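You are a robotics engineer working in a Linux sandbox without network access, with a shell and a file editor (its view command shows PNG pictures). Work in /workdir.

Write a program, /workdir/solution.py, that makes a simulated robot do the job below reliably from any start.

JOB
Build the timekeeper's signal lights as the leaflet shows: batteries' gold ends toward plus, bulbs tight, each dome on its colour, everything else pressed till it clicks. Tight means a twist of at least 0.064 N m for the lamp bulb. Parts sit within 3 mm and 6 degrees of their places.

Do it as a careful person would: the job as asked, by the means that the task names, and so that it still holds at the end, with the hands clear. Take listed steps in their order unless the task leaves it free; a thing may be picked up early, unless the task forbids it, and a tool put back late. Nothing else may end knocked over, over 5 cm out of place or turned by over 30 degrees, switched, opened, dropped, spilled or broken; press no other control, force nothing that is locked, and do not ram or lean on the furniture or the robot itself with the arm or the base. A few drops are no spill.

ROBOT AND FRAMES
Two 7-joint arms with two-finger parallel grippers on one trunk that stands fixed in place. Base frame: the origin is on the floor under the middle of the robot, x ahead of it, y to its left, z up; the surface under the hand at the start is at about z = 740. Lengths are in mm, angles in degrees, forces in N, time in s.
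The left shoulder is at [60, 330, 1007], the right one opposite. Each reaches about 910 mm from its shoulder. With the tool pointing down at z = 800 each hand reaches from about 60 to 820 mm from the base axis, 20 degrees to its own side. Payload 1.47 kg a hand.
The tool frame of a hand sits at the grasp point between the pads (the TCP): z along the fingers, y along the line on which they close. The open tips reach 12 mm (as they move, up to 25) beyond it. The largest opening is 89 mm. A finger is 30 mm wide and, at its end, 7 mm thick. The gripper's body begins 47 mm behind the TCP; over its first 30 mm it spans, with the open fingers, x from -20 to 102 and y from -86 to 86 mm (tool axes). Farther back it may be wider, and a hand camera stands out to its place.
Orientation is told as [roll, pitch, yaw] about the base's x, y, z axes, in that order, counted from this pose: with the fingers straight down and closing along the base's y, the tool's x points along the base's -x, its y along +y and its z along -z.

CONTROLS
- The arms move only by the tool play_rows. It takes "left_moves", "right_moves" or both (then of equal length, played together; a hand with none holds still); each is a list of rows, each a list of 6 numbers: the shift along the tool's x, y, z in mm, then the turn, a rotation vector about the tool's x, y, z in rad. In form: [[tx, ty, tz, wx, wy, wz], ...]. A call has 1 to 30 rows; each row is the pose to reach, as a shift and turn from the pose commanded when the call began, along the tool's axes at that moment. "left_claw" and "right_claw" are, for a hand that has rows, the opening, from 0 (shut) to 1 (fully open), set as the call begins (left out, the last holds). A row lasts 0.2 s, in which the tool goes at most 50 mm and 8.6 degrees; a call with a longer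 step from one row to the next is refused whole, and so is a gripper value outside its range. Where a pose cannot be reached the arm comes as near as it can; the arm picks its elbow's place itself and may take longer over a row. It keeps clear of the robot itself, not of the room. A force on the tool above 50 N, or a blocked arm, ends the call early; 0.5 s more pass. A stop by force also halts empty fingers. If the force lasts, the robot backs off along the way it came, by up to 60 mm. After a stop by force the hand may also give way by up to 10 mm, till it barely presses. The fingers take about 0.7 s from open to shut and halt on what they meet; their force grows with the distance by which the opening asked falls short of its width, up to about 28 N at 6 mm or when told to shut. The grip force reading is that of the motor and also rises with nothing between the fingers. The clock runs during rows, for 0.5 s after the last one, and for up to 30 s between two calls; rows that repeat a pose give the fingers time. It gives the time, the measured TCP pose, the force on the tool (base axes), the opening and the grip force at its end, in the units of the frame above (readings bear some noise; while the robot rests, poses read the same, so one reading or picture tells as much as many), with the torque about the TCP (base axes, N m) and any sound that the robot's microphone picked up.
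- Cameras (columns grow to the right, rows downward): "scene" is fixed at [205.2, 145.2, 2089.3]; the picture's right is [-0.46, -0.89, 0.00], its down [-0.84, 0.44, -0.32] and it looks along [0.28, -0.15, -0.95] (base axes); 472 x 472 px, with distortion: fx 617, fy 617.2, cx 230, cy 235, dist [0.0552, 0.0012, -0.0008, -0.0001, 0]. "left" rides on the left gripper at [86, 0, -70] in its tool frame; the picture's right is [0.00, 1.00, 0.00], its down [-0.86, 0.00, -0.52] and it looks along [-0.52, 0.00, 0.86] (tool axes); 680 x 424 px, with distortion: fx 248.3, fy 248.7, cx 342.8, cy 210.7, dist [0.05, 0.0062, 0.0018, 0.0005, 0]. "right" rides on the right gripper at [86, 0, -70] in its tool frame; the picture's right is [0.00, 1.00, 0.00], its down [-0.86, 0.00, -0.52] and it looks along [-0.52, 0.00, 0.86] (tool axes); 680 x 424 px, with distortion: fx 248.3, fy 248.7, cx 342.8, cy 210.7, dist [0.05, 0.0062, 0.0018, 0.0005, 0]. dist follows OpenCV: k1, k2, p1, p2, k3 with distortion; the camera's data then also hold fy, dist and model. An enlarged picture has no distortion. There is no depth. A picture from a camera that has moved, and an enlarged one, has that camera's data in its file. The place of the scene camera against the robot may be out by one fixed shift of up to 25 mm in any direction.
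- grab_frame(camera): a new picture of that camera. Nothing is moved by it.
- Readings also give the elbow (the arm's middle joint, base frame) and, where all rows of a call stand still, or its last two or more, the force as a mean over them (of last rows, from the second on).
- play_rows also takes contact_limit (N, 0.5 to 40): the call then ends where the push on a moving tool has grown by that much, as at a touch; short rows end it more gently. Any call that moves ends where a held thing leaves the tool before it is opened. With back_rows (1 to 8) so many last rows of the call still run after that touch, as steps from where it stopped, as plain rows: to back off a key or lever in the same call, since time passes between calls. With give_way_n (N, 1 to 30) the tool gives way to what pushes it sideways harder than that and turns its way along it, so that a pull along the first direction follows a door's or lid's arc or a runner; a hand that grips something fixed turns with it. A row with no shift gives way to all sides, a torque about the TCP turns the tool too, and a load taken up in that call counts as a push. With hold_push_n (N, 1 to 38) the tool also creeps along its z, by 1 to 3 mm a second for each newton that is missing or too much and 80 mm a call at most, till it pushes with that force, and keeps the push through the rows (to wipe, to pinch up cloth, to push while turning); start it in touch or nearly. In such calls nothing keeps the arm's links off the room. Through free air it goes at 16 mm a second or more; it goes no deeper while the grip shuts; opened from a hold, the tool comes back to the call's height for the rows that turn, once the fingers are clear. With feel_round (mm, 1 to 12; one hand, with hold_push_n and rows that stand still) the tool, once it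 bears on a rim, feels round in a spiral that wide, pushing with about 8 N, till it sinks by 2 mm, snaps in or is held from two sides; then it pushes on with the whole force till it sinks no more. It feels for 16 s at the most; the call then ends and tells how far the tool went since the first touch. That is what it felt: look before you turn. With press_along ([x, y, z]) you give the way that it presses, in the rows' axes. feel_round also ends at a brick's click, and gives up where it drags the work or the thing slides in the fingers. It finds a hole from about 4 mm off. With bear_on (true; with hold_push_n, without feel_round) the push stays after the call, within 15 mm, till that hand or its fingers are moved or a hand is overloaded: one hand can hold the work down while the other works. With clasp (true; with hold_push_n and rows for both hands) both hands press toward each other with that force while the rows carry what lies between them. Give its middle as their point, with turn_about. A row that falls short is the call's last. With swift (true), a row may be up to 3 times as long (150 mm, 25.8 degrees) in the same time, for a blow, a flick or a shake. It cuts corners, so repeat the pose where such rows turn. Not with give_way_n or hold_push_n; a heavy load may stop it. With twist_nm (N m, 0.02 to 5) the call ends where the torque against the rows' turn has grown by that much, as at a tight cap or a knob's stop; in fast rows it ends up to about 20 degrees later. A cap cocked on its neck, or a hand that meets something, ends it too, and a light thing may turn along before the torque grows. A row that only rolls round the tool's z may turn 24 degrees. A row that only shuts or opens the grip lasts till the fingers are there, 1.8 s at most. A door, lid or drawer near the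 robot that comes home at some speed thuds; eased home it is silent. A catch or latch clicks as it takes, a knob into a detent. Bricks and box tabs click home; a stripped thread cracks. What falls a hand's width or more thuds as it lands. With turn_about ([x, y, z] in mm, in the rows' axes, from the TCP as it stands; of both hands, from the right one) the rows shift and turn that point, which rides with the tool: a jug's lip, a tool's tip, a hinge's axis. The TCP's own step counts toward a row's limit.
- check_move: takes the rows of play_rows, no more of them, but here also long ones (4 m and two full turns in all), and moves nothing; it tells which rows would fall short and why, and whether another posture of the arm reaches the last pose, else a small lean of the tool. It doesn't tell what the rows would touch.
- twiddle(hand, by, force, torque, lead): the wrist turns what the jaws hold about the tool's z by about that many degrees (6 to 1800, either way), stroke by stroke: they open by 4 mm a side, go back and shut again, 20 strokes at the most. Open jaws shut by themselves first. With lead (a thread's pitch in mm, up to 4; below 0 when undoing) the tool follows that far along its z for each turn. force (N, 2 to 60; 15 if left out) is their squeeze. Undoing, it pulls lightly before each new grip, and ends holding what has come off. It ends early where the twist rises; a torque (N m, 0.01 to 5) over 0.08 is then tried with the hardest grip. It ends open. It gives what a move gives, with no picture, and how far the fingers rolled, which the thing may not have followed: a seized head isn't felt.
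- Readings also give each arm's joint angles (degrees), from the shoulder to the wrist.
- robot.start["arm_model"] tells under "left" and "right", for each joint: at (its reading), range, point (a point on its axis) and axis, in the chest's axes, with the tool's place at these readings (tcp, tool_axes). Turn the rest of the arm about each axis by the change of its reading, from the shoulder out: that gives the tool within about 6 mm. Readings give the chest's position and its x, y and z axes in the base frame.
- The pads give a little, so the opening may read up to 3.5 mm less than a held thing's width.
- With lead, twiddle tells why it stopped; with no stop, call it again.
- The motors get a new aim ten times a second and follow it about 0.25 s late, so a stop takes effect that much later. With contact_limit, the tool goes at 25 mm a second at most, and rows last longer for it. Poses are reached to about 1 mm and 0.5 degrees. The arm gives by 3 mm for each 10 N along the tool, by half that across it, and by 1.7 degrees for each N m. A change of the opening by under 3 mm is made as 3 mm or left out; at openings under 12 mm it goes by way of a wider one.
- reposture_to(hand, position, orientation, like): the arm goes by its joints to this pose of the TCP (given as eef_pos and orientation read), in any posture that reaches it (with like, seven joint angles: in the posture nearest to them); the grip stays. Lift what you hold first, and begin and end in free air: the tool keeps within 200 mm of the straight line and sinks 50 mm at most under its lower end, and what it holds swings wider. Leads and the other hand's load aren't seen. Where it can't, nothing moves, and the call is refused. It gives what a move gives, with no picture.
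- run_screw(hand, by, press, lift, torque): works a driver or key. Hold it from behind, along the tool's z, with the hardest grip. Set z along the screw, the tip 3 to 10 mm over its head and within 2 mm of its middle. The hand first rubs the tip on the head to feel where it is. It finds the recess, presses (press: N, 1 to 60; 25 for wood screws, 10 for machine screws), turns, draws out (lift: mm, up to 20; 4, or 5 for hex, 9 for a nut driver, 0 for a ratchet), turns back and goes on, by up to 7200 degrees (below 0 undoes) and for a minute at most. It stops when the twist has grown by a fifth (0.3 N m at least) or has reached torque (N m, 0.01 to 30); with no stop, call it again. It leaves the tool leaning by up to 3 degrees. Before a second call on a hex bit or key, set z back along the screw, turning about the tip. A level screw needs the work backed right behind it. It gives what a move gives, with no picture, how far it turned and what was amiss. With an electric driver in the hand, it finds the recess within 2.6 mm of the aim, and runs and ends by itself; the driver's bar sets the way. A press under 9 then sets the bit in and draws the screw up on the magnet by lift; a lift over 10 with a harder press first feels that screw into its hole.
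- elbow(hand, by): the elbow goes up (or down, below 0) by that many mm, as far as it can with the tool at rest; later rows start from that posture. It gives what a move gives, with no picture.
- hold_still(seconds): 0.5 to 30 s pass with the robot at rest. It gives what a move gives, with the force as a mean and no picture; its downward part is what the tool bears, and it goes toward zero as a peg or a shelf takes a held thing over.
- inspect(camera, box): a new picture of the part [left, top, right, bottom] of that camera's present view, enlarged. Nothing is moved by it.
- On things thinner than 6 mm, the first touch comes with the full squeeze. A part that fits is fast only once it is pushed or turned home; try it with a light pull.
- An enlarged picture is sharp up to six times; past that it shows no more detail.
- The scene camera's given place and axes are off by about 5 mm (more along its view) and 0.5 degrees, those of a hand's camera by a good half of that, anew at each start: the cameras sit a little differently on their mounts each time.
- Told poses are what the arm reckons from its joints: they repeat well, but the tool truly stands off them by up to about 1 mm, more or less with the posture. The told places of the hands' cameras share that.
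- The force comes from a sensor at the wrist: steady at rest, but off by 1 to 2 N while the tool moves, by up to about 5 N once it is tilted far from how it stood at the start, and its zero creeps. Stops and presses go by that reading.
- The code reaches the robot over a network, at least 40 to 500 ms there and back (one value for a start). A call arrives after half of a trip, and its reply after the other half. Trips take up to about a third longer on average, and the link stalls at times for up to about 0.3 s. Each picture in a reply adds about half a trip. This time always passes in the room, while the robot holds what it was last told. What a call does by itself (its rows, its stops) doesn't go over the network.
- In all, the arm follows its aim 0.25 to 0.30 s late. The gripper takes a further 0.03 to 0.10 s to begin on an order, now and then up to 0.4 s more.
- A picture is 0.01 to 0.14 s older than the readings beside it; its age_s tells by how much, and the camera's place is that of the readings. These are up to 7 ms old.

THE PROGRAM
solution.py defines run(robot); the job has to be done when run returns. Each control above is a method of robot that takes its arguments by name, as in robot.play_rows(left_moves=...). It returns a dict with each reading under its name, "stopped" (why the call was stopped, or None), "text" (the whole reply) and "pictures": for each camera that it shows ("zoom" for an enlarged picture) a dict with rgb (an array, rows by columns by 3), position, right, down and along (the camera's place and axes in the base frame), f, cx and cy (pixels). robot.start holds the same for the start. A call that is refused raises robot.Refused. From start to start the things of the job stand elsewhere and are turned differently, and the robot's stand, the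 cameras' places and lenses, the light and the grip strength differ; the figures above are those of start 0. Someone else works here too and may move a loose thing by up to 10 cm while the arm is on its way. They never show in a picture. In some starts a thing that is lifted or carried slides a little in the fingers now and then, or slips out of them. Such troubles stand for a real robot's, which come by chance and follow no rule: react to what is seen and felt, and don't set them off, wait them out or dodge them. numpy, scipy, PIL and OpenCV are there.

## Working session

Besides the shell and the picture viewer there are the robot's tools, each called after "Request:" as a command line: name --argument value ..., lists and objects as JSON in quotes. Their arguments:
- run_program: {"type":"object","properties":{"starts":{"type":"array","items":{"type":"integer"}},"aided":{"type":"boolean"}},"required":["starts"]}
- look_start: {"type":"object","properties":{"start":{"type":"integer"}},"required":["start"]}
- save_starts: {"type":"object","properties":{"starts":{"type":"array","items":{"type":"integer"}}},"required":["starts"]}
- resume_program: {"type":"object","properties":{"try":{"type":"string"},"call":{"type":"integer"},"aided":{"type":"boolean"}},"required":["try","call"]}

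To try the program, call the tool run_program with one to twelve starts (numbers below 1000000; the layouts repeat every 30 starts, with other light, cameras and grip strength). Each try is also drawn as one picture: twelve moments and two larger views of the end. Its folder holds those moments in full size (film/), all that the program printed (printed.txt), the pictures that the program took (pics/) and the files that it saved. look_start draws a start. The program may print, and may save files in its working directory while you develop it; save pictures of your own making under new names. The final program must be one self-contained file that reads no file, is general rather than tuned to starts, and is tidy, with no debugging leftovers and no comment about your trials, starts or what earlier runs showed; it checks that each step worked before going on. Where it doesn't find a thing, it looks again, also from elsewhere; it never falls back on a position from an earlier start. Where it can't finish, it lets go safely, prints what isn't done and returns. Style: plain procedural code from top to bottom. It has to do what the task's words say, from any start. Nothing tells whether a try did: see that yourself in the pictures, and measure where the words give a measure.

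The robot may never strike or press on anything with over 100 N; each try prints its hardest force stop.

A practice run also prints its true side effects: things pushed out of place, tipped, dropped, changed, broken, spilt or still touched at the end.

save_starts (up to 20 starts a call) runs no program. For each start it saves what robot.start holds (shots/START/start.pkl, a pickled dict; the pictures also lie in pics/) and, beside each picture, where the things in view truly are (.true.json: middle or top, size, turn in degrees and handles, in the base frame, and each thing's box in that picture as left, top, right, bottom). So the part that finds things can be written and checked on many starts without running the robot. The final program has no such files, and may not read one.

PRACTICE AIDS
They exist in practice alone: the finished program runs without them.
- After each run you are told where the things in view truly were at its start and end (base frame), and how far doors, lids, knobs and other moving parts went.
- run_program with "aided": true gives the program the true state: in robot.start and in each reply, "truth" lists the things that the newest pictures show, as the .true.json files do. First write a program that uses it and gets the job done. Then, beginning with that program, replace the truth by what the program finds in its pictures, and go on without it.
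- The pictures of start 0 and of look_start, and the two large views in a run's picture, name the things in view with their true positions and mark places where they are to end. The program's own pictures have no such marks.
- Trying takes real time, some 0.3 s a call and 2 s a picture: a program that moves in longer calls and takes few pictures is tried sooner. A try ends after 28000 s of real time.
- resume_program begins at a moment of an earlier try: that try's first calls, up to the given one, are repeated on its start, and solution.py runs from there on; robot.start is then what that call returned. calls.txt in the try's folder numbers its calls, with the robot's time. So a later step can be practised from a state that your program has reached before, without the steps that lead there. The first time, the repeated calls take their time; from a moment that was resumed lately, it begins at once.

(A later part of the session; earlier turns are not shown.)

```bash
cd /workdir; cat src/10_core.py src/20_shapes.py src/30_motion.py
```

```text
"""Builds the timekeeper's signal lights in the order of the leaflet.

The hand cameras survey the table and are calibrated on the case's coloured rings. Each part is then
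found by fitting its outline, taken with a planned grip, checked in the hand and put in its seat.
Lengths are in mm, angles in degrees and forces in N.
"""
import itertools
import math

import cv2
import numpy as np
from scipy.optimize import least_squares
from scipy.spatial.transform import Rotation

HANDS = ("left", "right")
UP = np.array([0.0, 0.0, 1.0])
FINGERS_DOWN = np.diag([-1.0, 1.0, -1.0])
CAMERA_AT = np.array([86.0, 0.0, -70.0])
CAMERA_PITCH = 31.1
FULL_OPENING = 88.7
TABLE = 740.0
DECK = TABLE + 38.0
SIDE = {"left": 1, "right": -1}
PARKING = np.array([230.0, 620.0, 1030.0])

link = {}       # the robot
reading = {}    # its newest readings
aim = {}        # per hand, the pose last commanded
arm = {}        # per hand, the arm's joints with all angles at zero
mount = {}      # per hand, the correction of its camera's place
held = {}       # per hand, the part that it holds and that part's pose in the tool's frame
world = {"parts": [], "blocks": [], "case": None, "clicks": 0, "stale": False, "mishaps": []}


class Setback(Exception):
    """A step did not work out and may be tried again."""


# ---------------------------------------------------------------- geometry

def turn(axis, degrees):
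    return Rotation.from_rotvec(np.multiply.outer(np.radians(degrees), np.asarray(axis, float))).as_matrix()


def unit(v):
    return v / np.maximum(np.linalg.norm(v, axis=-1, keepdims=True), 1e-9)


def heading_of(v):
    return math.degrees(math.atan2(v[1], v[0]))


def angle_between(a, b):
    return np.degrees(np.arccos(np.clip(np.sum(unit(a) * unit(b), axis=-1), -1, 1)))


def rotation_between(A, B):
    return math.degrees(Rotation.from_matrix(A.T @ B).magnitude())


def tilted(heading, tilt):
    """Tool axes with the camera's side toward that heading and raised by that tilt."""
    return turn(UP, heading) @ turn([0, -1, 0], tilt) @ np.diag([1.0, -1.0, -1.0])


def compose(a, b):
    """Poses are pairs of a place and axes; b is given in the frame of a."""
    return a[0] + a[1] @ b[0], a[1] @ b[1]


def invert(a):
    return -a[1].T @ a[0], a[1].T


def place(pose, points):
    return pose[0] + np.asarray(points, float) @ pose[1].T


def raised(pose, height):
    return pose[0] + UP * height, pose[1]


# ---------------------------------------------------------------- kinematics

def read_arm(hand, start):
    model = start["arm_model"][hand]
    points, axes = np.array(model["point"], float), unit(np.array(model["axis"], float))
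    tcp, tool = np.array(model["tcp"], float), np.array(model["tool_axes"], float).T
    for j in range(7):
        back = turn(axes[j], -model["at"][j])
        points[j + 1:] = (points[j + 1:] - points[j]) @ back.T + points[j]
        axes[j + 1:] = axes[j + 1:] @ back.T
        tcp, tool = back @ (tcp - points[j]) + points[j], back @ tool
    chest = np.array(start["chest position"], float), np.array(start["chest axes"], float).T
    axes = axes @ chest[1].T
    low, high = np.array(model["range"], float).T + [[6], [-6]]
    low[3] = 26
    arm[hand] = dict(points=place(chest, points), axes=axes, tool=compose(chest, (tcp, tool)), low=low, high=high,
                     skew=np.array([np.cross(np.eye(3), a) for a in axes]))


def forward(hand, joints):
    """For rows of joint angles: the tool's places and axes, and the joints' places and axes."""
    model, angles = arm[hand], np.radians(joints)
    R, t = np.tile(np.eye(3), (len(angles), 1, 1)), np.zeros((len(angles), 3))
    points, axes = np.empty((2, len(angles), 7, 3))
    for j, skew in enumerate(model["skew"]):
        points[:, j], axes[:, j] = R @ model["points"][j] + t, R @ model["axes"][j]
        angle = angles[:, j, None, None]
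        R = R @ (np.eye(3) + np.sin(angle) * skew + (1 - np.cos(angle)) * (skew @ skew))
        t = points[:, j] - R @ model["points"][j]
    return R @ model["tool"][0] + t, R @ model["tool"][1], points, axes


def inverse(hand, p, R, like=None):
    """Joint angles for rows of tool poses, with the elbow up, and a cost that is infinite out of reach."""
    model = arm[hand]
    wrist = p - 200 * R[:, :, 2] - model["points"][0]
    joints = np.tile([0.0, 20, 0, 90, 0, 60, 0], (len(p), 1))
    joints[:, 0] = np.degrees(np.arctan2(wrist[:, 1], wrist[:, 0])) * model["axes"][0][2]
    if like is not None:
        joints[:, :6] = like[:6]
    for step in range(36):
        at, axes, points, spins = forward(hand, joints)
        error = np.hstack([(p - at) / 300, R[:, :, 2] - axes[:, :, 2]])
        J = np.concatenate([np.cross(spins, at[:, None] - points) / 300, np.cross(spins, axes[:, None, :, 2])], 2)
        J = J[:, :6].transpose(0, 2, 1)
        drift = -np.radians(joints[:, :6]) * [0, 0, 0.4, 0, 0.25, 0] * (step < 24 and like is None)
        damped = J @ J.transpose(0, 2, 1) + (2e-3 if step < 24 else 2e-4) * np.eye(6)
        rest = np.linalg.solve(damped, error[:, :, None] - J @ drift[:, :, None])
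        change = drift + (J.transpose(0, 2, 1) @ rest)[:, :, 0]
        change *= np.minimum(1, 0.35 / np.maximum(np.abs(change).max(1, keepdims=True), 1e-9))
        joints[:, :6] = np.clip(joints[:, :6] + np.degrees(change), model["low"][:6], model["high"][:6])
    at, axes, _, spins = forward(hand, joints)
    joints[:, 6] = np.degrees(np.arctan2(np.sum(np.cross(axes[:, :, 0], R[:, :, 0]) * spins[:, 6], 1),
                                         np.sum(axes[:, :, 0] * R[:, :, 0], 1)))
    miss = np.linalg.norm(p - at, axis=1) + 3 * angle_between(axes[:, :, 2], R[:, :, 2])
    size = np.abs(joints)
    cost = (np.maximum(45 - joints[:, 3], 0) * 0.6 + np.maximum(joints[:, 3] - 148, 0) * 1.5
            + np.maximum(size[:, 6] - 130, 0) * 0.4 + np.maximum(size[:, 4] - 45, 0) * 0.3 + size[:, 2] * 0.1)
    from_other = np.linalg.norm(p[:, :2] - PARKING[:2] * [1, -SIDE[hand]], axis=1)
    from_shoulder = np.linalg.norm(wrist + [0, 2 * model["points"][0][1], 0], axis=1)
    cost += np.maximum(500 - from_other, 0) * 0.1 + np.maximum(380 - from_shoulder, 0) * 0.1
    for other, (place_then, axes_then) in world["mishaps"]:
        alike = (np.linalg.norm(p - place_then, axis=1) < 130) & (np.sum(R * axes_then, (1, 2)) > 2.75)
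        cost += 10 * alike * (other == hand)
    usable = ((miss < 0.7) & (size[:, 6] < model["high"][6]) & (size[:, 4] < 110) & (joints[:, 3] < 166)
              & (from_other > 280) & (from_shoulder > 280))
    return joints, np.where(usable, cost, np.inf)


# ---------------------------------------------------------------- shapes and clearances

def lathe(*profile):
    """Points of a turned body from pairs of height and radius."""
    angles = np.radians(np.arange(0, 360, 7.5))
    return np.array([[r * math.cos(a), r * math.sin(a), z] for z, r in profile for a in angles])


def lattice(xs, ys, zs):
    return np.array([[x, y, z] for x in xs for y in ys for z in zs], float)


# Each kind of part, about its middle, with z toward its top (a battery's: toward its gold end):
# its body in convex pieces, half its size, the height at which it is gripped, how far past that the finger tips
# may reach (best first), how it can rest (a tilt, a roll and its middle's height; the usual way first)
# and the edge of the hollow in its underside, if that is what tells its ends apart.
KINDS = {
    "battery": dict(body=[lathe((-25, 12), (-24.2, 12.8), (22.6, 12.8), (23.4, 12))],
                    half=(12.8, 12.8, 25), grip=0, over=(8, 5.5, 3.5), rests=[(90, 0, 12.8), (0, 0, 25)]),
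    "cover": dict(body=[lattice((-61.1, 61.1), (-20.3, 20.3), (-16.4, 16.4))],
                  half=(61.3, 20.4, 16.4), grip=0, over=(6.5, 2, -3),
                  rests=[(0, 0, 16.4), (90, 0, 61.3), (90, 90, 20.4), (180, 0, 16.4)],
                  hollow=lattice((-59, 59), (-18.2, 18.2), [-16.4])),
    "cap": dict(body=[lathe((-9.7, 15.9), (6.2, 15.9), (9.7, 13))],
                half=(15.9, 15.9, 9.7), grip=0, over=(5, 2, -1),
                rests=[(0, 0, 9.7), (90, 0, 15.9), (180, 0, 9.7)], hollow=lathe((-9.7, 5.3))),
    "reflector": dict(body=[lathe((-8, 20.5), (8, 20.5))],
                      half=(20.5, 20.5, 8), grip=0, over=(-0.5, -2, 2),
                      rests=[(0, 0, 8), (90, 0, 20.5), (180, 0, 8)], hollow=lathe((-8, 11.5))),
    "bulb": dict(body=[lathe((25.8, 0), (25, 5.6), (22, 10.6), (18, 13.3), (13, 14.1), (8, 14.1), (2, 12.6), (-5, 8.2)),
                       lathe((-5, 8.2), (-11.2, 7.5)), lathe((-11.2, 5.6), (-23.2, 5.4), (-24.2, 3))],
                 half=(14.1, 14.1, 26), grip=11, over=(9, 6.5, 4.5), rests=[(76, 0, 11.6)]),
    "dome": dict(body=[lathe((-33.5, 26.8), (17.8, 26.7), (25, 23.7), (30, 17.4), (32.3, 11.3), (33.5, 0))],
                 half=(26.9, 26.9, 33.5), grip=0, over=(12, 8, 4), rests=[(90, 0, 26.8), (0, 0, 33.5)]),
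}

# Places on the case, in its own frame: the origin lies under its middle on the floor.
SOCKETS = {"green": (-82.0, 34.7), "amber": (0.0, 34.7), "red": (82.0, 34.7)}
CELLS = ((-77.2, -43.3), (-22.5, -43.3))
BAY = (-49.9, -43.3)
STEM = (74.3, -43.3)

# The leaflet's steps: each part's kind and colour, and where its middle sits in the end.
STEPS = ([("battery", "red and gold", (x, y, DECK + 15)) for x, y in CELLS]
         + [("cover", "white", (*BAY, DECK + 17)), ("cap", "white", (*STEM, DECK + 14))]
         + [("reflector", "metal", (x, y, DECK + 8)) for x, y in SOCKETS.values()]
         + [("bulb", "grey", (x, y, DECK + 31)) for x, y in SOCKETS.values()]
         + [("dome", colour, (x, y, DECK + 33.5)) for colour, (x, y) in SOCKETS.items()])


def block(pose, half, turned=False):
    """An obstacle: a box, or a cylinder about its z axis."""
    return pose[0], pose[1], np.array(half, float), turned


def part_blocks(part):
    pose, kind = part["pose"], part["kind"]
    if kind == "bulb":
        return [block((place(pose, [0, 0, 11]), pose[1]), (13.5, 13.5, 13.5), True),
                block((place(pose, [0, 0, -13]), pose[1]), (8, 8, 13), True)]
    return [block(pose, KINDS[kind]["half"], kind != "cover")]


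def case_blocks():
    def standing(x, y, half_x, half_y, top, turned=False):
        middle = place(world["case"], [x, y, (TABLE + top) / 2])
        return block((middle, world["case"][1]), (half_x, half_y, (top - TABLE) / 2), turned)

    blocks = [standing(0, 0, 130, 78, DECK), standing(*STEM, 5, 5, DECK + 16, True)]
    for x, y in SOCKETS.values():
        blocks += [standing(x, y, 10.3, 10.3, DECK + 20, True), standing(x, y, 23.5, 23.5, DECK + 5, True)]
    for x, y in CELLS:
        for end in (-1, 1):
            blocks += [standing(x + 21 * end, y, 3, 16.4, DECK + 12), standing(x + 27 * end, y, 1.5, 9, DECK + 19)]
    return blocks


def obstacles(without=None):
    """Everything known to stand on the table."""
    blocks = world["blocks"] + (case_blocks() if world["case"] else [])
    carried = [part for part, _ in held.values()]
    for part in world["parts"]:
        if part["pose"] is not None and not any(part is other for other in carried + [without]):
            blocks += part_blocks(part)
    return blocks


def distance_to(points, blocks, ground=TABLE):
    """How far each point is from the ground and the blocks; below zero within them."""
    gap = points[..., 2] - ground
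    flat = points.reshape(-1, 3)
    low, high = flat.min(0) - 40, flat.max(0) + 40
    for middle, axes, half, turned in blocks:
        extent = np.abs(axes) @ half
        if (middle + extent < low).any() or (middle - extent > high).any():
            continue
        x, y, z = np.moveaxis(np.abs((points - middle) @ axes), -1, 0)
        sides = [np.hypot(x, y) - half[0], z - half[2]] if turned else [x - half[0], y - half[1], z - half[2]]
        outside = np.sqrt(sum(np.maximum(side, 0) ** 2 for side in sides))
        gap = np.minimum(gap, outside + np.minimum(np.max(sides, 0), 0))
    return gap


def tip_length(opening):
    """How far the finger tips reach beyond the TCP."""
    return math.sqrt(55 ** 2 - (35.5 - (FULL_OPENING - opening) / 2) ** 2) - 30


def hand_pieces(opening):
    """The hand as convex pieces in the tool's frame: two pads, then the parts behind them."""
    tip, inner = tip_length(opening), opening / 2
    pads, links = [], []
    for side in (-1, 1):
        pads.append(np.vstack([lattice((-15, -7.5, 0, 7.5, 15), (inner, inner + 7), (tip, tip - 9, tip - 22, tip - 38)),
                               lattice((-7, 7), [inner + 12], (tip - 9, tip - 22))]) * [1, side, 1])
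        links.append(np.vstack([lattice((-14, 14), (inner - 2, inner + 14, inner + 27), (tip - 40, tip - 56)),
                                lattice((-10, 10), [inner + 42], (tip - 70, tip - 85)),
                                lattice((-14, 14), (12, 40), [-62])]) * [1, side, 1])
    body = np.vstack([lattice((-20, 0, 20), (-45, -22, 0, 22, 45), [-47]),
                      lattice((-30, 30), (-50, 0, 50), (-85, -120)), lattice((-48,), (-20, 0, 20), (-85, -125)),
                      lathe((-155, 42), (-200, 45), (-250, 60))[::6]])
    camera = lattice((70, 87, 104), (-14, 14), (-60, -78, -96))
    return pads + links + [body, camera]


def clearance(p, R, points, blocks):
    """For rows of tool poses, the least distance of points that ride with the tool from the blocks."""
    return distance_to(p[:, None] + points @ R.transpose(0, 2, 1), blocks).min(1)


def riding_points(hand):
    """Points all over a hand and what it holds."""
    points = hand_pieces(reading[hand + "_opening"])
    if hand in held:
        part, pose = held[hand]
        half = np.array(KINDS[part["kind"]]["half"])
        points.append(place(pose, lattice((-1, 0, 1), (-1, 0, 1), (-1, 0, 1)) * half))
    return np.vstack(points)


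# ---------------------------------------------------------------- moving

def call(control, **arguments):
    reply = getattr(link["robot"], control)(**arguments)
    reading.update({name: value for name, value in reply.items() if name.startswith(HANDS)})
    heard = str(reply.get("heard") or "")
    world["clicks"] += "snap" in heard or "click" in heard
    return reply


def tool_pose(hand):
    axes = Rotation.from_euler("xyz", reading[hand + "_orientation"], degrees=True).as_matrix() @ FINGERS_DOWN
    return np.array(reading[hand + "_eef_pos"], float), axes


def is_at(hand, pose, within=3.0):
    p, R = tool_pose(hand)
    return np.linalg.norm(p - pose[0]) < within and rotation_between(R, pose[1]) < within


def play(hand, poses, opening=None, **options):
    """Plays tool poses as rows and keeps track of the commanded pose. Tells why it stopped, or None."""
    back = invert(aim[hand])
    rows = [np.r_[p, Rotation.from_matrix(R).as_rotvec()].tolist() for p, R in (compose(back, x) for x in poses)]
    if opening is not None:
        options[hand + "_claw"] = float(np.clip(opening / FULL_OPENING, 0, 1))
    reply = call("play_rows", **{hand + "_moves": rows}, **options)
    aim[hand] = poses[-1]
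    if reply["stopped"] or "hold_push_n" in options or "out of reach" in reply["text"]:
        aim[hand] = tool_pose(hand)
    return reply["stopped"]


def move(hand, pose, step=40.0, rest=1, **options):
    """Moves the tool in a straight line."""
    p, R = aim[hand]
    spin = Rotation.from_matrix(R.T @ pose[1]).as_rotvec()
    count = math.ceil(max(min(np.linalg.norm(pose[0] - p) / step, 24), math.degrees(np.linalg.norm(spin)) / 7, 1))
    poses = [(p + (pose[0] - p) * s, R @ Rotation.from_rotvec(spin * s).as_matrix())
             for s in np.arange(1, count + 1) / count]
    return play(hand, poses + poses[-1:] * rest, **options)


def set_opening(hand, opening):
    if abs(opening - reading[hand + "_opening"]) > 2:
        play(hand, [aim[hand]] * 3, opening)


def reposture(hand, pose, joints):
    """Goes to a pose by the joints. Tells whether the robot found a way."""
    angles = Rotation.from_matrix(pose[1] @ FINGERS_DOWN).as_euler("xyz", degrees=True)
    try:
        reply = call("reposture_to", hand=hand, position=pose[0].tolist(), orientation=angles.tolist(),
                     like=joints.tolist())
    except link["robot"].Refused:
        return False
    aim[hand] = pose
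    if reply["stopped"] or not is_at(hand, pose, 10):
        aim[hand] = tool_pose(hand)
        raise Setback("the arm stopped on its way: %s" % reply["stopped"])
    return True


def route(hand, goal, goal_joints):
    """Three legs of joint angles (up, across, down), no higher than it takes to keep clear of what stands about."""
    ends = [tool_pose(hand), goal]
    blocks, points = obstacles(), riding_points(hand)
    best = -np.inf, None
    for height in (0, 860, 900, 950, 1000, 1050, 1100):
        stops = [np.array(reading[hand + "_joint angles"], float)] * 2 + [goal_joints] * 2
        for via, (p, R) in enumerate(ends, 1):
            if height > p[2]:
                inward = (arm[hand]["points"][0] - p) * [1, 1, 0]
                pull = np.clip(np.linalg.norm(inward) - 640, 0, 0.35 * (height - p[2]))
                above = p + UP * (height - p[2]) + unit(inward) * pull
                roll = stops[via][6]
                stops[via] = inverse(hand, above[None], R[None], stops[via])[0][0]
                stops[via][6] = np.clip(roll + (stops[via][6] - roll + 180) % 360 - 180, -172, 172)
        legs = [np.linspace(a, b, int(np.abs(b - a).max() * 2) + 1) for a, b in zip(stops, stops[1:])]
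        gaps = []
        for leg in legs:
            p, R, joints, _ = forward(hand, np.vstack([leg[::4], leg[-1]]))
            forearm = np.linspace(joints[:, 3], joints[:, 5], 5, axis=1)
            gaps.append(np.minimum(clearance(p, R, points, blocks), distance_to(forearm, blocks).min(1) - 60))
            if leg is legs[1]:
                over_table = clearance(p, R, points, [])
        spare = min(gaps[0].min() - min(gaps[0][0] - 3, 20), gaps[1].min() - 26, over_table.min() - 66,
                    gaps[2].min() - np.clip(gaps[2][-1] - 3, 0, 20))
        if spare > best[0] and min(gaps[1].min(), gaps[2].min(), gaps[0].min() - min(gaps[0][0] - 3, 0)) > 0:
            best = spare, legs
        if spare >= 0:
            break
    if best[1] is None:
        raise Setback("no free way leads there")
    return best[1]


def follow(hand, poses):
    """Plays a dense path of tool poses as rows."""
    rows = [aim[hand]]
    for pose, following in zip(poses, poses[1:]):
        if np.linalg.norm(following[0] - rows[-1][0]) > 25 or rotation_between(following[1], rows[-1][1]) > 7.5:
            rows.append(pose)
    if play(hand, rows[1:] + poses[-1:] * 2) or not is_at(hand, poses[-1], 10):
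        aim[hand] = tool_pose(hand)
        raise Setback("the arm fell short on its way")


def glide(hand, leg, end=None):
    """Goes along a path of joint angles: by the joints, in pieces if need be, or else by rows."""
    p, R, _, _ = forward(hand, leg)
    poses = list(zip(p, R))[:-1] + [end or (p[-1], R[-1])]
    off_line = np.linalg.norm(np.cross(p - p[0], unit(p[-1] - p[0])), axis=1).max()
    if off_line < 150 and p[:, 2].min() > min(p[0, 2], p[-1, 2]) - 35 and reposture(hand, poses[-1], leg[-1]):
        return
    if len(leg) < 60:
        follow(hand, poses)
    else:
        glide(hand, leg[:len(leg) // 2 + 1])
        glide(hand, leg[len(leg) // 2:], end)


def travel(hand, goal):
    """Takes the tool through free air to a pose, with the other arm out of the way."""
    if link["working"] not in (None, hand):
        park(link["working"])
    link.update(working=hand, goal=(hand, goal))
    joints, cost = inverse(hand, goal[0][None], goal[1][None])
    if not np.isfinite(cost[0]):
        raise Setback("a pose is out of reach")
    if not is_at(hand, aim[hand], 1.5):
        aim[hand] = tool_pose(hand)
    legs = [leg for leg in route(hand, goal, joints[0]) if len(leg) > 2]
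    for leg in legs:
        glide(hand, leg, goal if leg is legs[-1] else None)
    if aim[hand] is not goal or not is_at(hand, goal, 1.0):
        move(hand, goal)


def park(hand):
    link["working"] = hand
    travel(hand, (PARKING * [1, SIDE[hand], 1], tilted(60 * SIDE[hand], 0)))
    link["working"] = None
```

```bash
cd /workdir; cat src/40_camera.py src/50_outline.py src/60_case.py
```

```text
# ---------------------------------------------------------------- cameras

def corrected(view, correction):
    """The view with its camera shifted and turned on its mount (mm and degrees, in the tool's axes)."""
    axes = view["tool"][1]
    spin = Rotation.from_rotvec(axes @ np.radians(correction[3:])).as_matrix()
    return dict(view, pose=(view["told"][0] + axes @ correction[:3], spin @ view["told"][1]))


def project(view, points):
    seen = (np.asarray(points, float) - view["pose"][0]) @ view["pose"][1]
    return seen[..., :2] / np.maximum(seen[..., 2:], 1) * view["f"] + view["centre"]


def on_level(view, pixels, height):
    """Where the rays through these pixels meet a level plane."""
    flat = (np.asarray(pixels, float) - view["centre"]) / view["f"]
    rays = np.concatenate([flat, np.ones_like(flat[..., :1])], -1) @ view["pose"][1].T
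    return view["pose"][0] + rays * (height - view["pose"][0][2]) / np.minimum(rays[..., 2:], -1e-3)


def as_view(hand, picture):
    told = np.array(picture["position"], float), np.array([picture[k] for k in ("right", "down", "along")], float).T
    view = dict(hand=hand, rgb=np.asarray(picture["rgb"], np.uint8), told=told, tool=tool_pose(hand),
                opening=reading[hand + "_opening"], f=picture["f"], centre=np.array([picture["cx"], picture["cy"]]))
    return corrected(view, mount[hand])


def enlarged(hand, box):
    return as_view(hand, call("inspect", camera=hand, box=[int(x) for x in box])["pictures"]["zoom"])


def picture_of(hand, points, margin):
    """An enlarged picture that takes in these points and a margin round them."""
    lens = link["lens"][hand]
    pitch = math.radians(CAMERA_PITCH)
    axes = np.array([[0, 1, 0], [-math.cos(pitch), 0, -math.sin(pitch)], [-math.sin(pitch), 0, math.cos(pitch)]]).T
    view = dict(pose=compose(tool_pose(hand), (CAMERA_AT, axes)), f=lens["f"], centre=np.array([lens["cx"], lens["cy"]]))
    points = np.reshape(points, (-1, 3))
    pixels = project(view, points)
    size = np.array(lens["rgb"].shape[1::-1], float)
    spread = np.ptp(pixels, axis=0) + 2 * margin * view["f"] / np.linalg.norm(points.mean(0) - view["pose"][0])
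    half = size / 2 * np.clip((spread / size).max(), 0.2, 1)
    middle = np.clip((pixels.min(0) + pixels.max(0)) / 2, half, size - half)
    return enlarged(hand, np.r_[middle - half, middle + half])


def viewing_pose(target, axes, distance):
    """Where a tool with these axes has the target in the clear upper part of its picture."""
    sight = math.radians(CAMERA_PITCH - 12)
    return target - axes @ (CAMERA_AT + distance * np.array([-math.sin(sight), 0, math.cos(sight)])), axes


def go_to_view(target, hands=HANDS, distance=200.0, headings=range(0, 360, 30), slants=(0, 12, -12, 24, 36), part=None):
    """Brings a hand's camera above a place, with a free line of sight. Tells which hand."""
    trials = [(heading, slant, distance + more) for heading in headings for slant in slants for more in (0, 40, 90)]
    poses = [viewing_pose(target, tilted(heading, CAMERA_PITCH - 12 + slant), far) for heading, slant, far in trials]
    p, R = (np.array(x) for x in zip(*poses))
    sight = unit(p + R @ CAMERA_AT - target)[:, None] * np.arange(30, 160, 15)[:, None] + target
    hidden = np.maximum(22 - distance_to(sight, obstacles(part)).min(1), 0)
    wanted = np.array([abs(slant) * 0.7 + (far - distance) * 0.15 for _, slant, far in trials]) + hidden * 2
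    if part and "hollow" in KINDS[part["kind"]]:
        wanted += 100 * np.maximum(0.5 - np.abs(unit(sight[:, 0] - target) @ part["pose"][1][:, 2]), 0)
    costs = []
    for hand in hands:
        joints, cost = inverse(hand, p, R)
        cost[clearance(p, R, riding_points(hand), obstacles()) < 18] = np.inf
        costs.append(cost + wanted + 0.04 * np.abs(joints - reading[hand + "_joint angles"]).sum(1)
                     + 12 * (link.get("working") not in (None, hand)))
    which, best = np.unravel_index(np.argmin(costs), np.shape(costs))
    if not np.isfinite(costs[which][best]):
        raise Setback("no place to look from")
    travel(hands[which], poses[best])
    return hands[which]


def begin(robot):
    link.update(robot=robot, lens=robot.start["pictures"], working=None, goal=None)
    reading.update({name: value for name, value in robot.start.items() if name.startswith(HANDS)})
    for hand in HANDS:
        read_arm(hand, robot.start)
        aim[hand] = tool_pose(hand)
        mount[hand] = np.zeros(6)


# ---------------------------------------------------------------- colours and outlines

def ramp(values, low, high):
    return np.clip((values - low) / (high - low), 0, 1)


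def likeness(view, colour):
    """Per pixel, from 0 to 1, how much it looks like that colour."""
    if "tones" not in view:
        r, g, b = np.log(cv2.GaussianBlur(view["rgb"].astype(np.float32), (0, 0), 0.8) + 12).transpose(2, 0, 1)
        view["tones"] = dict(redness=r - g, blueness=b - g, light=(r + g + b) / 3)
    tones = view["tones"]
    if colour not in tones:
        red, blue, light = tones["redness"], tones["blueness"], tones["light"]
        rules = {
            "green": lambda: ramp(-red, 0.36, 0.56),
            "red": lambda: ramp(red, 0.12, 0.35) * ramp(red + 1.2 * blue, 0.08, 0.28),
            "amber": lambda: ramp(-red - blue, 0.12, 0.3) * ramp(red, -0.12, 0) * ramp(-blue, 0.2, 0.36),
            "red and gold": lambda: np.maximum(likeness(view, "red"), likeness(view, "amber")),
            "grey": lambda: ramp(red + blue, -0.26, -0.1) * ramp(-np.abs(red - blue), -0.3, -0.16),
            "white": lambda: likeness(view, "grey") * ramp(light, 4.2, 4.9),
            "metal": lambda: ramp(red + blue, -0.34, -0.06) * ramp(red - blue, -0.3, -0.1),
            "blue": lambda: ramp(blue - red, 0.2, 0.3) * ramp(blue, 0.04, 0.12),
            "wood": lambda: ramp(red, 0.08, 0.16) * ramp(-blue, 0.04, 0.12) * ramp(-np.abs(red + blue), -0.26, -0.18),
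            "table": lambda: ramp(-red - blue, 0.12, 0.2) * ramp(-np.abs(red + 0.24), -0.22, -0.15),
            "none": lambda: 0 * light,
            "ring": lambda: ramp(np.maximum(red, 0) - blue, -0.1, 0.3),
        }
        tones[colour] = rules[colour]()
    return tones[colour]


def sample(image, pixels):
    """The image's values at these pixels, and zero outside it."""
    pixels = np.asarray(pixels, np.float32)
    grid = pixels.reshape(len(pixels), -1, 2)
    values = cv2.remap(image, grid, None, cv2.INTER_LINEAR, borderMode=cv2.BORDER_CONSTANT, borderValue=0)
    return values.reshape(pixels.shape[:-1] + image.shape[2:])


def silhouette(view, pose, pieces):
    mask = np.zeros(view["rgb"].shape[:2], np.float32)
    for piece in pieces:
        corners = np.clip(project(view, place(pose, piece)), -5000, 5000)
        cv2.fillConvexPoly(mask, cv2.convexHull(np.round(corners).astype(np.int32)), 1)
    return mask


def unhidden(view):
    """1 where the picture shows the room, 0 where it shows the fingers or ends."""
    if "unhidden" not in view:
        mask = 1 - silhouette(view, view["tool"], hand_pieces(view["opening"])[:4])
        view["unhidden"] = cv2.erode(mask, np.ones((7, 7)), borderType=cv2.BORDER_CONSTANT, borderValue=0)
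    return view["unhidden"]


def outline(view, pose, pieces, count=90):
    """Points of a body (in its own frame) that make up its outline, with their outward normals in the picture."""
    hulls, found = [], []
    for piece in pieces:
        pixels = project(view, place(pose, piece))
        order = cv2.convexHull(pixels.astype(np.float32), returnPoints=False)[:, 0]
        sides = pixels[np.roll(order, -1)] - pixels[order]
        hulls.append((piece[order], pixels[order], unit(sides[:, ::-1] * [1, -1]), np.linalg.norm(sides, axis=1)))
    spacing = sum(hull[3].sum() for hull in hulls) / count
    for hull in hulls:
        corners, _, normals, lengths = hull
        run = np.r_[0, np.cumsum(lengths)]
        at = np.arange(spacing / 2, run[-1], spacing)
        side = np.searchsorted(run, at) - 1
        share = ((at - run[side]) / lengths[side])[:, None]
        points = corners[side] * (1 - share) + corners[(side + 1) % len(corners)] * share
        pixels, free = project(view, place(pose, points)), np.ones(len(at), bool)
        for other in hulls:
            if other is not hull:
                free &= np.sum((pixels[:, None] - other[1]) * other[2], 2).max(1) > 1
        found.append((points[free], normals[side][free]))
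    return [np.vstack(x) for x in zip(*found)]


def find_edges(view, pose, pieces, colour, reach, count=90):
    """Looks across a body's outline, that many mm each way, for the edge where its colour ends.

    Gives the outline's points that can be seen, their normals, the pixels of the edges,
    the edges' weights from 0 to 1, and the picture's mm per pixel.
    """
    points, normals = outline(view, pose, pieces, count)
    pixels = project(view, place(pose, points))
    scale = (place(pose, points.mean(0)) - view["pose"][0]) @ view["pose"][1][:, 2] / view["f"]
    seen = sample(unhidden(view), pixels) > 0.99
    points, normals, pixels = points[seen], normals[seen], pixels[seen]
    if not len(points) or scale <= 0:
        return points[:0], normals[:0], pixels[:0], np.zeros(0), 1.0
    wing = max(4, int(2.4 / scale))
    last = max(3, int(2 * reach / scale))
    offsets = np.arange(-last - wing, last + wing + 1) / 2
    lines = pixels[:, None] + offsets[:, None] * normals[:, None]
    if "smooth" not in view:
        view["smooth"] = cv2.GaussianBlur(view["rgb"].astype(np.float32), (0, 0), 0.8)
    rgb, like = sample(view["smooth"], lines), sample(likeness(view, colour), lines)
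    at = np.arange(wing, wing + 2 * last + 1)
    sums = np.cumsum(like, 1)
    step = (sums[:, at - 1] - sums[:, at - wing] - sums[:, at + wing] + sums[:, at + 1]) / (wing - 1)
    sharp = np.linalg.norm(rgb[:, at + 2] - rgb[:, at - 2], axis=2)
    strength = (np.clip(step, 0, 1) + view.get("any edge", 0.04)) * sharp * sample(unhidden(view), lines[:, at + wing])
    best = np.argmax(np.sqrt(strength) * (1 - 0.4 * (offsets[at] * 2 / last) ** 2), 1)
    near = (np.abs(at - wing - best[:, None]) <= 3) * strength ** 2 + 1e-9
    shift = (near * offsets[at]).sum(1) / near.sum(1)
    weights = ramp(strength[np.arange(len(best)), best], 0.6, 4)
    return points, normals, pixels + normals * shift[:, None], weights, scale


def nudged(pose, change, axes):
    """A pose shifted along and turned about these axes, by three lengths and three angles."""
    return pose[0] + axes @ change[:3], Rotation.from_rotvec(axes @ np.radians(change[3:])).as_matrix() @ pose[1]


def fit_outline(views, pose, pieces, colour, freedom, reaches=(6, 4, 2.5, 1.5, 1.2), axes=np.eye(3)):
    """Moves a body, by about its freedom in six ways, till its outline lies on the edges in the pictures.

    Gives its pose, the share of the visible outline that lies on edges, and the share that is visible.
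    """
    change, freedom = np.zeros(6), np.array(freedom, float)
    for reach in reaches:
        now = nudged(pose, change, axes)
        rows, misses, weights = [], [], []
        for view in views:
            points, normals, edges, weight, scale = find_edges(view, now, pieces, colour, reach)
            along = [np.sum((edges - project(view, place(nudged(pose, change + step, axes), points))) * normals, 1)
                     for step in np.vstack([np.zeros(6), np.eye(6) * 0.1])]
            misses.append(along[0] * scale)
            rows.append((along[0] - along[1:]).T * scale * 10)
            weights.append(weight)
        J, miss, weight = np.vstack(rows), np.concatenate(misses), np.concatenate(weights)
        if len(miss) < 8:
            return pose, 0.0, 0.0
        step = np.zeros(6)
        for _ in range(4):
            trust = 2 * weight / (1 + ((miss - J @ step) / (reach * 0.3)) ** 2) ** 2
            step = np.linalg.solve(J.T @ (J * trust[:, None]) + np.diag(freedom ** -2),
                                   J.T @ (trust * miss) - change * freedom ** -2)
        change += step
    on_edge = weight * ramp(-np.abs(miss - J @ step), -0.6 - scale * 0.8, -0.3 - scale * 0.4)
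    return nudged(pose, change, axes), on_edge.mean(), len(miss) / sum(len(outline(view, now, pieces)[0]) for view in views)


def facing(view, pose):
    """From 1, where a body's top faces the camera, to -1, where its underside does."""
    return unit(view["pose"][0] - pose[0]) @ pose[1][:, 2]


def outlines_of(kind, view, pose):
    """A part shows by its whole body or, where its walls take on the table's colour, by the end toward the camera."""
    body, toward = KINDS[kind]["body"], facing(view, pose)
    if kind not in ("cover", "reflector") or abs(toward) < 0.4:
        return [body]
    end = [body[0][body[0][:, 2] * toward > 0]]
    return [end] if kind == "reflector" and abs(toward * pose[1][2, 2]) > 0.7 else [body, end]


def fit_part(views, part, pose, freedom, **options):
    """Fits a part by whichever of its outlines shows best."""
    return max((fit_outline(views, pose, pieces, part["colour"], freedom, **options)
                for pieces in outlines_of(part["kind"], views[-1], pose)), key=lambda fit: fit[1])


# ---------------------------------------------------------------- finding the case

RINGS = [lathe((DECK, 31.7)) + [x, y, 0] for x, y in SOCKETS.values()]
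CHART = np.stack(np.meshgrid(np.arange(150.0, 1050, 2), np.arange(-700.0, 700, 2), indexing="ij"), -1)


def charted(view, image, height):
    """A picture's values on a level plane over the table, in cells of 2 mm."""
    pixels = project(view, np.dstack([CHART, np.full(CHART.shape[:2], height)]))
    return sample(image * unhidden(view), pixels)


def ring_kernel(inner, outer):
    radius = np.hypot(*np.mgrid[-40:41:2, -40:41:2])
    band = ((radius >= inner) & (radius <= outer)).astype(np.float32)
    return band / band.sum()


def find_case(views):
    """The case's rough pose, from where its three coloured rings line up; None if they do nowhere."""
    kernel = ring_kernel(27.5, 32) - ring_kernel(13, 24) * 0.7 - ring_kernel(35, 39) * 0.7
    scores = {colour: np.max([cv2.filter2D(charted(view, likeness(view, colour), DECK), -1, kernel) for view in views], 0)
              for colour in SOCKETS}
    best = 0.6, None
    for yaw in range(0, 360, 2):
        axes, total = turn(UP, yaw), 0
        for colour, (x, y) in SOCKETS.items():
            shift = np.round(axes[:2, :2] @ [x, y] / 2).astype(int)
            total = total + np.roll(scores[colour], -shift, (0, 1))
        if total.max() > best[0]:
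            best = total.max(), (np.r_[CHART[np.unravel_index(total.argmax(), total.shape)], 0], axes)
    return best[1]


def fit_case(views, pose, reaches=(4, 2.5, 1.5, 1.2)):
    return fit_outline(views, pose, RINGS, "ring", (20, 20, 0.01, 0.001, 0.001, 5), reaches)


def calibrate(views):
    """Corrects the places of the hands' cameras so that all these views agree on the rings."""
    sightings = []
    for view in views:
        pose, _, _ = fit_outline([view], world["case"], RINGS, "ring", (20, 20, 5, 0.001, 0.001, 5), (9, 6, 4, 2.5, 1.5))
        sightings.append((view,) + find_edges(view, pose, RINGS, "ring", 1.2, 150))

    def unpack(x):
        return nudged(world["case"], np.r_[x[:2], 0, 0, 0, x[2]], np.eye(3)), dict(zip(HANDS, x[4:16].reshape(2, 6)))

    def misses(x):
        case, mounts = unpack(x)
        rows = [x[4:16] / np.tile([3, 3, 3, 0.35, 0.35, 0.35], 2), x[3:4] / 0.3, x[16:] / 0.3]
        for (view, points, normals, edges, weights, scale), slack in zip(sightings, x[16:].reshape(-1, 3)):
            pixels = project(corrected(view, mounts[view["hand"]]), place(case, points) + slack)
            miss = np.sum((edges - pixels) * normals, 1) * scale - x[3]
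            rows.append(weights * np.arctan(miss / 1.5) * 4)
        return np.concatenate(rows)

    fit = least_squares(misses, np.zeros(16 + 3 * len(views)), loss="soft_l1", f_scale=2)
    world["case"], mounts = unpack(fit.x)
    mount.update(mounts)
    return fit
```

```bash
cd /workdir; cat src/70_find.py src/80_plan.py
```

```text
# ---------------------------------------------------------------- finding the parts

ON_TABLE = (20, 20, 0.3, 0.3, 0.3, 20)
PROPPED = (20, 20, 4, 6, 6, 20)


def resting(spot, heading, rest, level=TABLE):
    """The pose of a part that rests with its top leaning toward a heading."""
    return np.r_[spot[:2], level + rest[2]], turn(UP, heading) @ turn([0, 1, 0], rest[0]) @ turn(UP, rest[1])


def headings_of(kind, rest, step):
    """The headings that make a difference to a resting part."""
    return range(0, 360 if rest[0] % 180 else 180 if kind == "cover" else 1, step)


def is_over_case(spot, margin=0.0):
    return bool((np.abs(place(invert(world["case"]), spot)[:2]) < np.array([130, 78]) + margin).all())


def end_for_end(pose):
    return pose[0], pose[1] @ turn([1, 0, 0], 180)


def hollow_shows(view, kind, pose):
    """The share of the hollow's edge that the picture shows where it would be with that pose."""
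    view["any edge"], before = 0.2, view.get("any edge", 0.04)
    _, on_edge, seen = fit_outline([view], pose, [KINDS[kind]["hollow"]], "none", (0.7,) * 6, (1.5, 1.2))
    view["any edge"] = before
    return on_edge if seen > 0.6 else np.nan


def is_reversed(view, kind, pose):
    """Whether the picture shows that a part's ends are the other way round."""
    toward = facing(view, pose)
    if kind == "battery":
        top, bottom = (sample(likeness(view, "amber") - likeness(view, "red"),
                              project(view, place(pose, lathe((end * 17, 9), (end * 20, 9))))).mean() for end in (1, -1))
        return top * (toward > -0.8) < bottom * (toward < 0.8)
    if "hollow" not in KINDS[kind] or abs(toward) < 0.35 or (kind == "reflector" and abs(toward) > 0.975):
        return False
    return hollow_shows(view, kind, end_for_end(pose)) > 0.7 if toward > 0 else hollow_shows(view, kind, pose) < 0.4


def blobs_of(view, colour):
    """Masks of the patches of that colour, with their glints and holes filled."""
    pale = colour in ("white", "grey")
    mask = (likeness(view, colour) * unhidden(view) > (0.8 if pale else 0.5)).astype(np.uint8)
    glint = int((3 if pale else 6) * view["f"] / (view["pose"][0][2] - TABLE)) | 1
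    mask = cv2.morphologyEx(mask, cv2.MORPH_OPEN, np.ones((3, 3)))
    mask = cv2.morphologyEx(mask, cv2.MORPH_CLOSE, cv2.getStructuringElement(cv2.MORPH_ELLIPSE, (glint, glint)))
    for contour in cv2.findContours(mask, cv2.RETR_EXTERNAL, cv2.CHAIN_APPROX_SIMPLE)[0]:
        if cv2.contourArea(contour) > 150:
            yield cv2.drawContours(np.zeros(mask.shape, np.float32), [contour], -1, 1, -1)


def overlap(view, pose, pieces, blob):
    shape = silhouette(view, pose, pieces) * unhidden(view)
    common = float(np.vdot(shape, blob))
    return common / (shape.sum() + blob.sum() - common)


def middle_of(mask):
    moments = cv2.moments(mask)
    return np.array([moments["m10"], moments["m01"]]) / max(moments["m00"], 1)


def explain_blob(view, blob, kind, colour, level):
    """The resting part that best accounts for a patch: its score and its pose."""
    best, middle = (0.0, None), middle_of(blob)
    for rest in KINDS[kind]["rests"]:
        if rest[0] == 180 or (kind == "reflector" and not rest[0]):
            continue
        spot = on_level(view, middle, level + rest[2])
        for pieces in outlines_of(kind, view, resting(spot, 0, rest, level))[:1 if rest[0] else 2]:
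            if not 0.4 < silhouette(view, resting(spot, 0, rest, level), pieces).sum() / blob.sum() < 2.2:
                continue
            guesses = []
            for heading in headings_of(kind, rest, 12):
                p, R = resting(spot, heading, rest, level)
                p += spot - on_level(view, middle_of(silhouette(view, (p, R), pieces) * unhidden(view)), spot[2])
                guesses.append((overlap(view, (p, R), pieces, blob), heading, (p, R)))
            for share, _, pose in sorted(guesses, reverse=True)[:3]:
                if share > 0.5:
                    pose, on_edge, seen = fit_outline([view], pose, pieces, colour, ON_TABLE)
                    score = on_edge * overlap(view, pose, pieces, blob) * ramp(seen, 0.4, 0.9)
                    score *= 1 if rest is KINDS[kind]["rests"][0] else 0.9
                    if score > best[0]:
                        best = score, end_for_end(pose) if is_reversed(view, kind, pose) else pose
    return best


def find_reflectors(view, level):
    """Reflectors mirror the table, so they are found by their round rims. Gives scores and poses."""
    likeness(view, "metal")
    tones, height = view["tones"], level + 16
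    field, usable = 0, cv2.erode(charted(view, 1.0, height), np.ones((3, 3))) > 0.99
    for tone, enough in ((tones["light"], 0.05), (tones["redness"] + tones["blueness"], 0.03)):
        slope = np.gradient(charted(view, cv2.GaussianBlur(tone, (0, 0), view["f"] / 500), height))
        slope = slope[0] + 1j * slope[1]
        field = field + slope ** 2 / (np.abs(slope) ** 2 + enough ** 2) * usable / 2
    across, along = np.mgrid[-40:41:2, -40:41:2]
    kernel = ring_kernel(19, 22) * np.exp(2j * np.arctan2(along, across))
    score = cv2.filter2D(field.real, -1, kernel.real) + cv2.filter2D(field.imag, -1, kernel.imag)
    found = []
    for cell in np.argwhere((score == cv2.dilate(score, np.ones((15, 15)))) & (score > 0.14)):
        pose, on_edge, seen = fit_outline([view], resting(CHART[tuple(cell)], 0, (0, 0, 8), level),
                                          [lathe((8, 20.5))], "metal", ON_TABLE, (2.5, 1.5, 1.2))
        inside = project(view, place(pose, lathe((8, 5), (8, 10), (8, 15))))
        painted = sum(sample(likeness(view, colour), inside).mean() for colour in ("red and gold", "green", "wood"))
        found.append((on_edge * seen * ramp(-painted, -0.6, -0.2) * ramp(score[tuple(cell)], 0, 0.3), pose))
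    return [fit for fit in found if fit[0] > 0.48]


def sight(view, sorts, level=TABLE):
    """The parts of these kinds and colours that a picture shows resting at that level, each with a score."""
    found = []
    for kind, colour in sorts:
        fits = [explain_blob(view, blob, kind, colour, level) for blob in blobs_of(view, colour)]
        for score, pose in fits + (find_reflectors(view, level) if kind == "reflector" else []):
            if score < 0.3 or is_over_case(pose[0]) != (level == DECK):
                continue
            shape = silhouette(view, pose, KINDS[kind]["body"])
            band = (cv2.dilate(shape, np.ones((15, 15))) - cv2.dilate(shape, np.ones((5, 5)))) * unhidden(view)
            ground = np.vdot(band, likeness(view, "table") + likeness(view, "wood") * (kind == "battery")) / band.sum()
            if level == DECK or ground > 0.25:
                found.append(dict(kind=kind, colour=colour, pose=pose, score=score))
    return sorted(found, key=lambda part: -part["score"])


def agreed(sightings):
    """Merges sightings from several pictures, the best supported first, one for each place."""
    for part in sightings:
        part["support"] = sum(other["score"] ** 2 for other in sightings
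                              if (other["kind"], other["colour"]) == (part["kind"], part["colour"])
                              and np.linalg.norm(other["pose"][0] - part["pose"][0]) < 9)
    merged = []
    for part in sorted(sightings, key=lambda part: -part["support"] - part["score"]):
        if all(np.linalg.norm((other["pose"][0] - part["pose"][0])[:2]) > 24 for other in merged):
            merged.append(part)
    return merged


def patches(mask, close, clear):
    """Outlines in mm of the patches of a chart, with gaps and specks of these sizes taken out."""
    mask = cv2.morphologyEx(mask.astype(np.uint8), cv2.MORPH_CLOSE, np.ones((close // 2 | 1,) * 2))
    mask = cv2.morphologyEx(mask, cv2.MORPH_OPEN, np.ones((clear // 2 | 1,) * 2))
    return [CHART[contour[:, 0, 1], contour[:, 0, 0]].astype(np.float32)
            for contour in cv2.findContours(mask, cv2.RETR_EXTERNAL, cv2.CHAIN_APPROX_NONE)[0]]


def find_obstacles(views):
    """Charts the bare table and notes what else stands on it: wooden holders, the leaflet's stand, cloth."""
    def share(colour, height):
        return (sum(charted(view, likeness(view, colour), height) for view in views)
                / np.maximum(sum(charted(view, 1.0, height) for view in views), 0.5))

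    def standing(patch, height):
        middle, size, angle = cv2.minAreaRect(patch)
        return block((np.r_[middle, TABLE + height / 2], turn(UP, angle)), (size[0] / 2 + 2, size[1] / 2 + 2, height / 2))

    world["bare"] = np.max([charted(view, likeness(view, "table"), TABLE) for view in views], 0) > 0.6
    seen = np.max([charted(view, 1.0, TABLE) for view in views], 0)
    world["blocks"] = []
    for patch in patches(share("wood", TABLE + 12) > 0.4, 16, 20):
        length = max(cv2.minAreaRect(patch)[1])
        if length < 220:
            world["blocks"].append(standing(patch, 20 if length > 145 else 10))
    for patch in patches(share("blue", TABLE + 20) > 0.4, 16, 50):
        if not is_over_case(np.r_[patch.mean(0), 0], 30) and abs(patch[:, 1].mean()) > 450:
            world["blocks"].append(standing(patch, 70))
    hidden = (seen > 0.9) & ~world["bare"] & (np.abs(CHART[..., 1]) < 540) & (CHART[..., 0] > 600)
    known = case_blocks() + [piece for part in world["parts"] for piece in part_blocks(part)] + world["blocks"]
    hidden &= distance_to(np.dstack([CHART, np.full(hidden.shape, TABLE + 15)]), known) > 10
    sheets = [patch for patch in patches(hidden, 10, 30) if np.ptp(patch[:, 1]) > 200]
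    if sheets:
        hull = cv2.convexHull(max(sheets, key=cv2.contourArea))
        corners = cv2.approxPolyDP(hull, 7, True)[:, 0]
        ends = np.stack([corners, np.roll(corners, -1, 0)], 1)
        start, end = ends[np.argmax(ends[:, 0, 1] - ends[:, 1, 1])]
        axes = turn(UP, heading_of(end - start) + 90) @ turn([0, 1, 0], 35)
        middle = np.r_[(start + end) / 2, TABLE] + axes @ [90, 0, 162]
        world["blocks"].append(block((middle, axes), (94, np.linalg.norm(end - start) / 2 + 12, 166)))


# ---------------------------------------------------------------- planning grips

PITCHED = np.array([tilted(0, pitch) for pitch in range(-165, 181, 15)])
RELAY_COST = 45


def width_of(part):
    return 2 * KINDS[part["kind"]]["half"][1]


def grip_openings(part):
    """The opening on the part, and the one at which the fingers come and go."""
    return width_of(part), width_of(part) + 14


def rolls_of(part):
    """The turns about its own axis that leave a part looking the same."""
    return np.arange(0, 360, 180 if part["kind"] == "cover" else 15)


def ways_to_lay(part):
    return [rest for rest in KINDS[part["kind"]]["rests"][:1 if part["kind"] == "battery" else None] if not rest[1]]


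def way_off(R):
    """For tool axes: the steepest way up that does not sweep the open fingers across what lies between them."""
    return unit(UP - R[..., 1] * R[..., 2:, 1])


def room_for_hand(p, R, openings, blocks):
    """For rows of tool poses: the clearance beyond the least that the pads and the rest of the hand need."""
    spare = np.inf
    for opening in openings:
        pieces = hand_pieces(opening)
        spare = np.minimum(spare, clearance(p, R, np.vstack(pieces[:2]), blocks) - 2)
        spare = np.minimum(spare, clearance(p, R, np.vstack(pieces[2:]), blocks) - 7)
    return spare


def pose_costs(hand, p, R, spare):
    """What speaks against each tool pose: tight room, and a strained arm there or just above."""
    costs = np.where(spare >= 0, np.maximum(6 - spare, 0) * 2, np.inf)
    for height in (0, 60):
        rows = np.isfinite(costs)
        if rows.any():
            costs[rows] += inverse(hand, p[rows] + way_off(R[rows]) * height, R[rows])[1] / 2
    return costs


def grip_options(part, pose, lean_cost, hands=HANDS):
    """Tries every grip on a part that has this pose.

    A grip is a pitch of the tool against the part and a seat of the pads on it; a roll about the part's axis is free.
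    Gives for each hand the least cost of each grip, and the tool's places and axes that have it.
    """
    kind = KINDS[part["kind"]]
    seats = [(over, shift, 3 * rank + abs(shift) * 0.7) for rank, over in enumerate(kind["over"])
             for shift in ((0, -7, 7) if rank else (0,))]
    offsets = np.array([[shift, 0, tip_length(width_of(part)) - over] for over, shift, _ in seats])
    R = np.repeat((pose[1] @ turn(UP, rolls_of(part)) @ PITCHED[:, None])[:, None], len(seats), 1)
    p = place(pose, [0, 0, kind["grip"]]) - (R @ offsets[:, None, :, None])[..., 0]
    lean, bank = angle_between(R[..., 2], -UP), np.abs(angle_between(R[..., 1], UP) - 90)
    plain = lean * lean_cost + bank * 0.8 + np.array(seats)[:, 2:]
    rows = (lean < 66) & (bank < 33)
    spare = room_for_hand(p[rows], R[rows], grip_openings(part), obstacles(part))
    options = {}
    for hand in hands:
        costs = np.full(rows.shape, np.inf)
        costs[rows] = plain[rows] + pose_costs(hand, p[rows], R[rows], spare)
        best = (*np.indices(rows.shape[:2]), costs.argmin(2))
        options[hand] = costs[best].ravel(), p[best].reshape(-1, 3), R[best].reshape(-1, 3, 3)
    return options


def best_transfer(takes, gives):
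    """The cheapest hand and grip for two sets of options: the cost, the hand, and the tool's two poses."""
    plans = []
    for hand in gives:
        (take, *start), (give, *end) = takes[hand], gives[hand]
        grip = np.argmin(take + give)
        plans.append(dict(cost=take[grip] + give[grip], hand=hand, take=(start[0][grip], start[1][grip]),
                          give=(end[0][grip], end[1][grip])))
    return min(plans, key=lambda plan: plan["cost"])


def strains(spots):
    """For each hand, how far these places lie outside its easy reach."""
    return [np.maximum(np.abs(np.linalg.norm((spots - arm[hand]["points"][0])[..., :2], axis=-1) - 500) - 110, 0)
            for hand in HANDS]


def free_spots(part):
    """Bare places for putting a part down, within easy reach of both hands or of one."""
    bare = cv2.distanceTransform(world["bare"].astype(np.uint8), cv2.DIST_L2, 5)[::5, ::5] * 2
    spots = np.dstack([CHART[::5, ::5], np.full(bare.shape, TABLE + 15)])
    room = np.minimum(bare, distance_to(spots, obstacles(part), 0)) - max(KINDS[part["kind"]]["half"])
    strain = strains(spots)
    chosen = []
    for cost in (strain[0] + strain[1], strain[0], strain[1]):
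        cost = cost * 0.3 + np.maximum(75 - room, 0) + 0.02 * np.linalg.norm(spots - part["pose"][0], axis=2)
        cost[room < 12] = np.inf
        for spot in chosen:
            cost[np.linalg.norm(spots - spot, axis=2) < 100] = np.inf
        if np.isfinite(cost.min()):
            chosen.append(spots[np.unravel_index(cost.argmin(), cost.shape)])
    return chosen


def plan_relay(part, takes, gives):
    """Plans to lay a part down where and how it can best be taken to its seat."""
    best = dict(cost=np.inf)
    for spot, rest in itertools.product(free_spots(part), ways_to_lay(part)):
        for heading in headings_of(part["kind"], rest, 45):
            pose = resting(spot, heading, rest)
            there = grip_options(part, pose, 0.3)
            plan = best_transfer(takes, there)
            plan["cost"] += RELAY_COST + min(best_transfer(there, gives)["cost"], 400 + rest[0])
            if plan["cost"] < best["cost"]:
                best = dict(plan, goal=pose, to_seat=False)
    return best


def plan_transfer(part, seat, relays=None):
    """Plans a part's way to its seat, or failing that to a better place on the table."""
    takes, gives = grip_options(part, part["pose"], 0.3), grip_options(part, seat, 0.5)
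    plan = dict(best_transfer(takes, gives), goal=seat, to_seat=True)
    if relays is not None and plan["cost"] > (RELAY_COST + 45) * (1 + relays):
        plan = min(plan, plan_relay(part, takes, gives), key=lambda plan: plan["cost"])
    return plan


def plan_from_above(point, beyond, openings, part, most_lean, headings=range(0, 360, 15)):
    """A hand and a tool pose, as upright as the reach allows, with a point on a part that far beyond the TCP."""
    plans = []
    for hand in HANDS:
        outward = unit((point - arm[hand]["points"][0]) * [1, 1, 0])
        trials = list(itertools.product(np.linspace(0, most_lean, 6), headings))
        R = np.array([turn(np.cross(outward, UP), lean) @ tilted(heading, 0) for lean, heading in trials])
        p = point - R[:, :, 2] * beyond
        costs = pose_costs(hand, p, R, room_for_hand(p, R, openings, obstacles(part)))
        costs += np.array(trials)[:, 0] * 40 / most_lean + 8 * (hand != link["working"])
        costs += 0.03 * angle_between(R[:, :, 0], aim[hand][1][:, 0])
        plans.append((costs.min(), hand, (p[costs.argmin()], R[costs.argmin()])))
    cost, hand, pose = min(plans, key=lambda plan: plan[:2])
    if not np.isfinite(cost):
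        raise Setback("no hand can reach the %s from above" % part["kind"])
    return hand, pose


def seat_pose(kind, spot):
    """Where a part sits in the end; a battery has its gold end toward the plus signs."""
    return compose(world["case"], (np.array(spot, float), turn([0, 1, 0], 90 if kind == "battery" else 0)))
```

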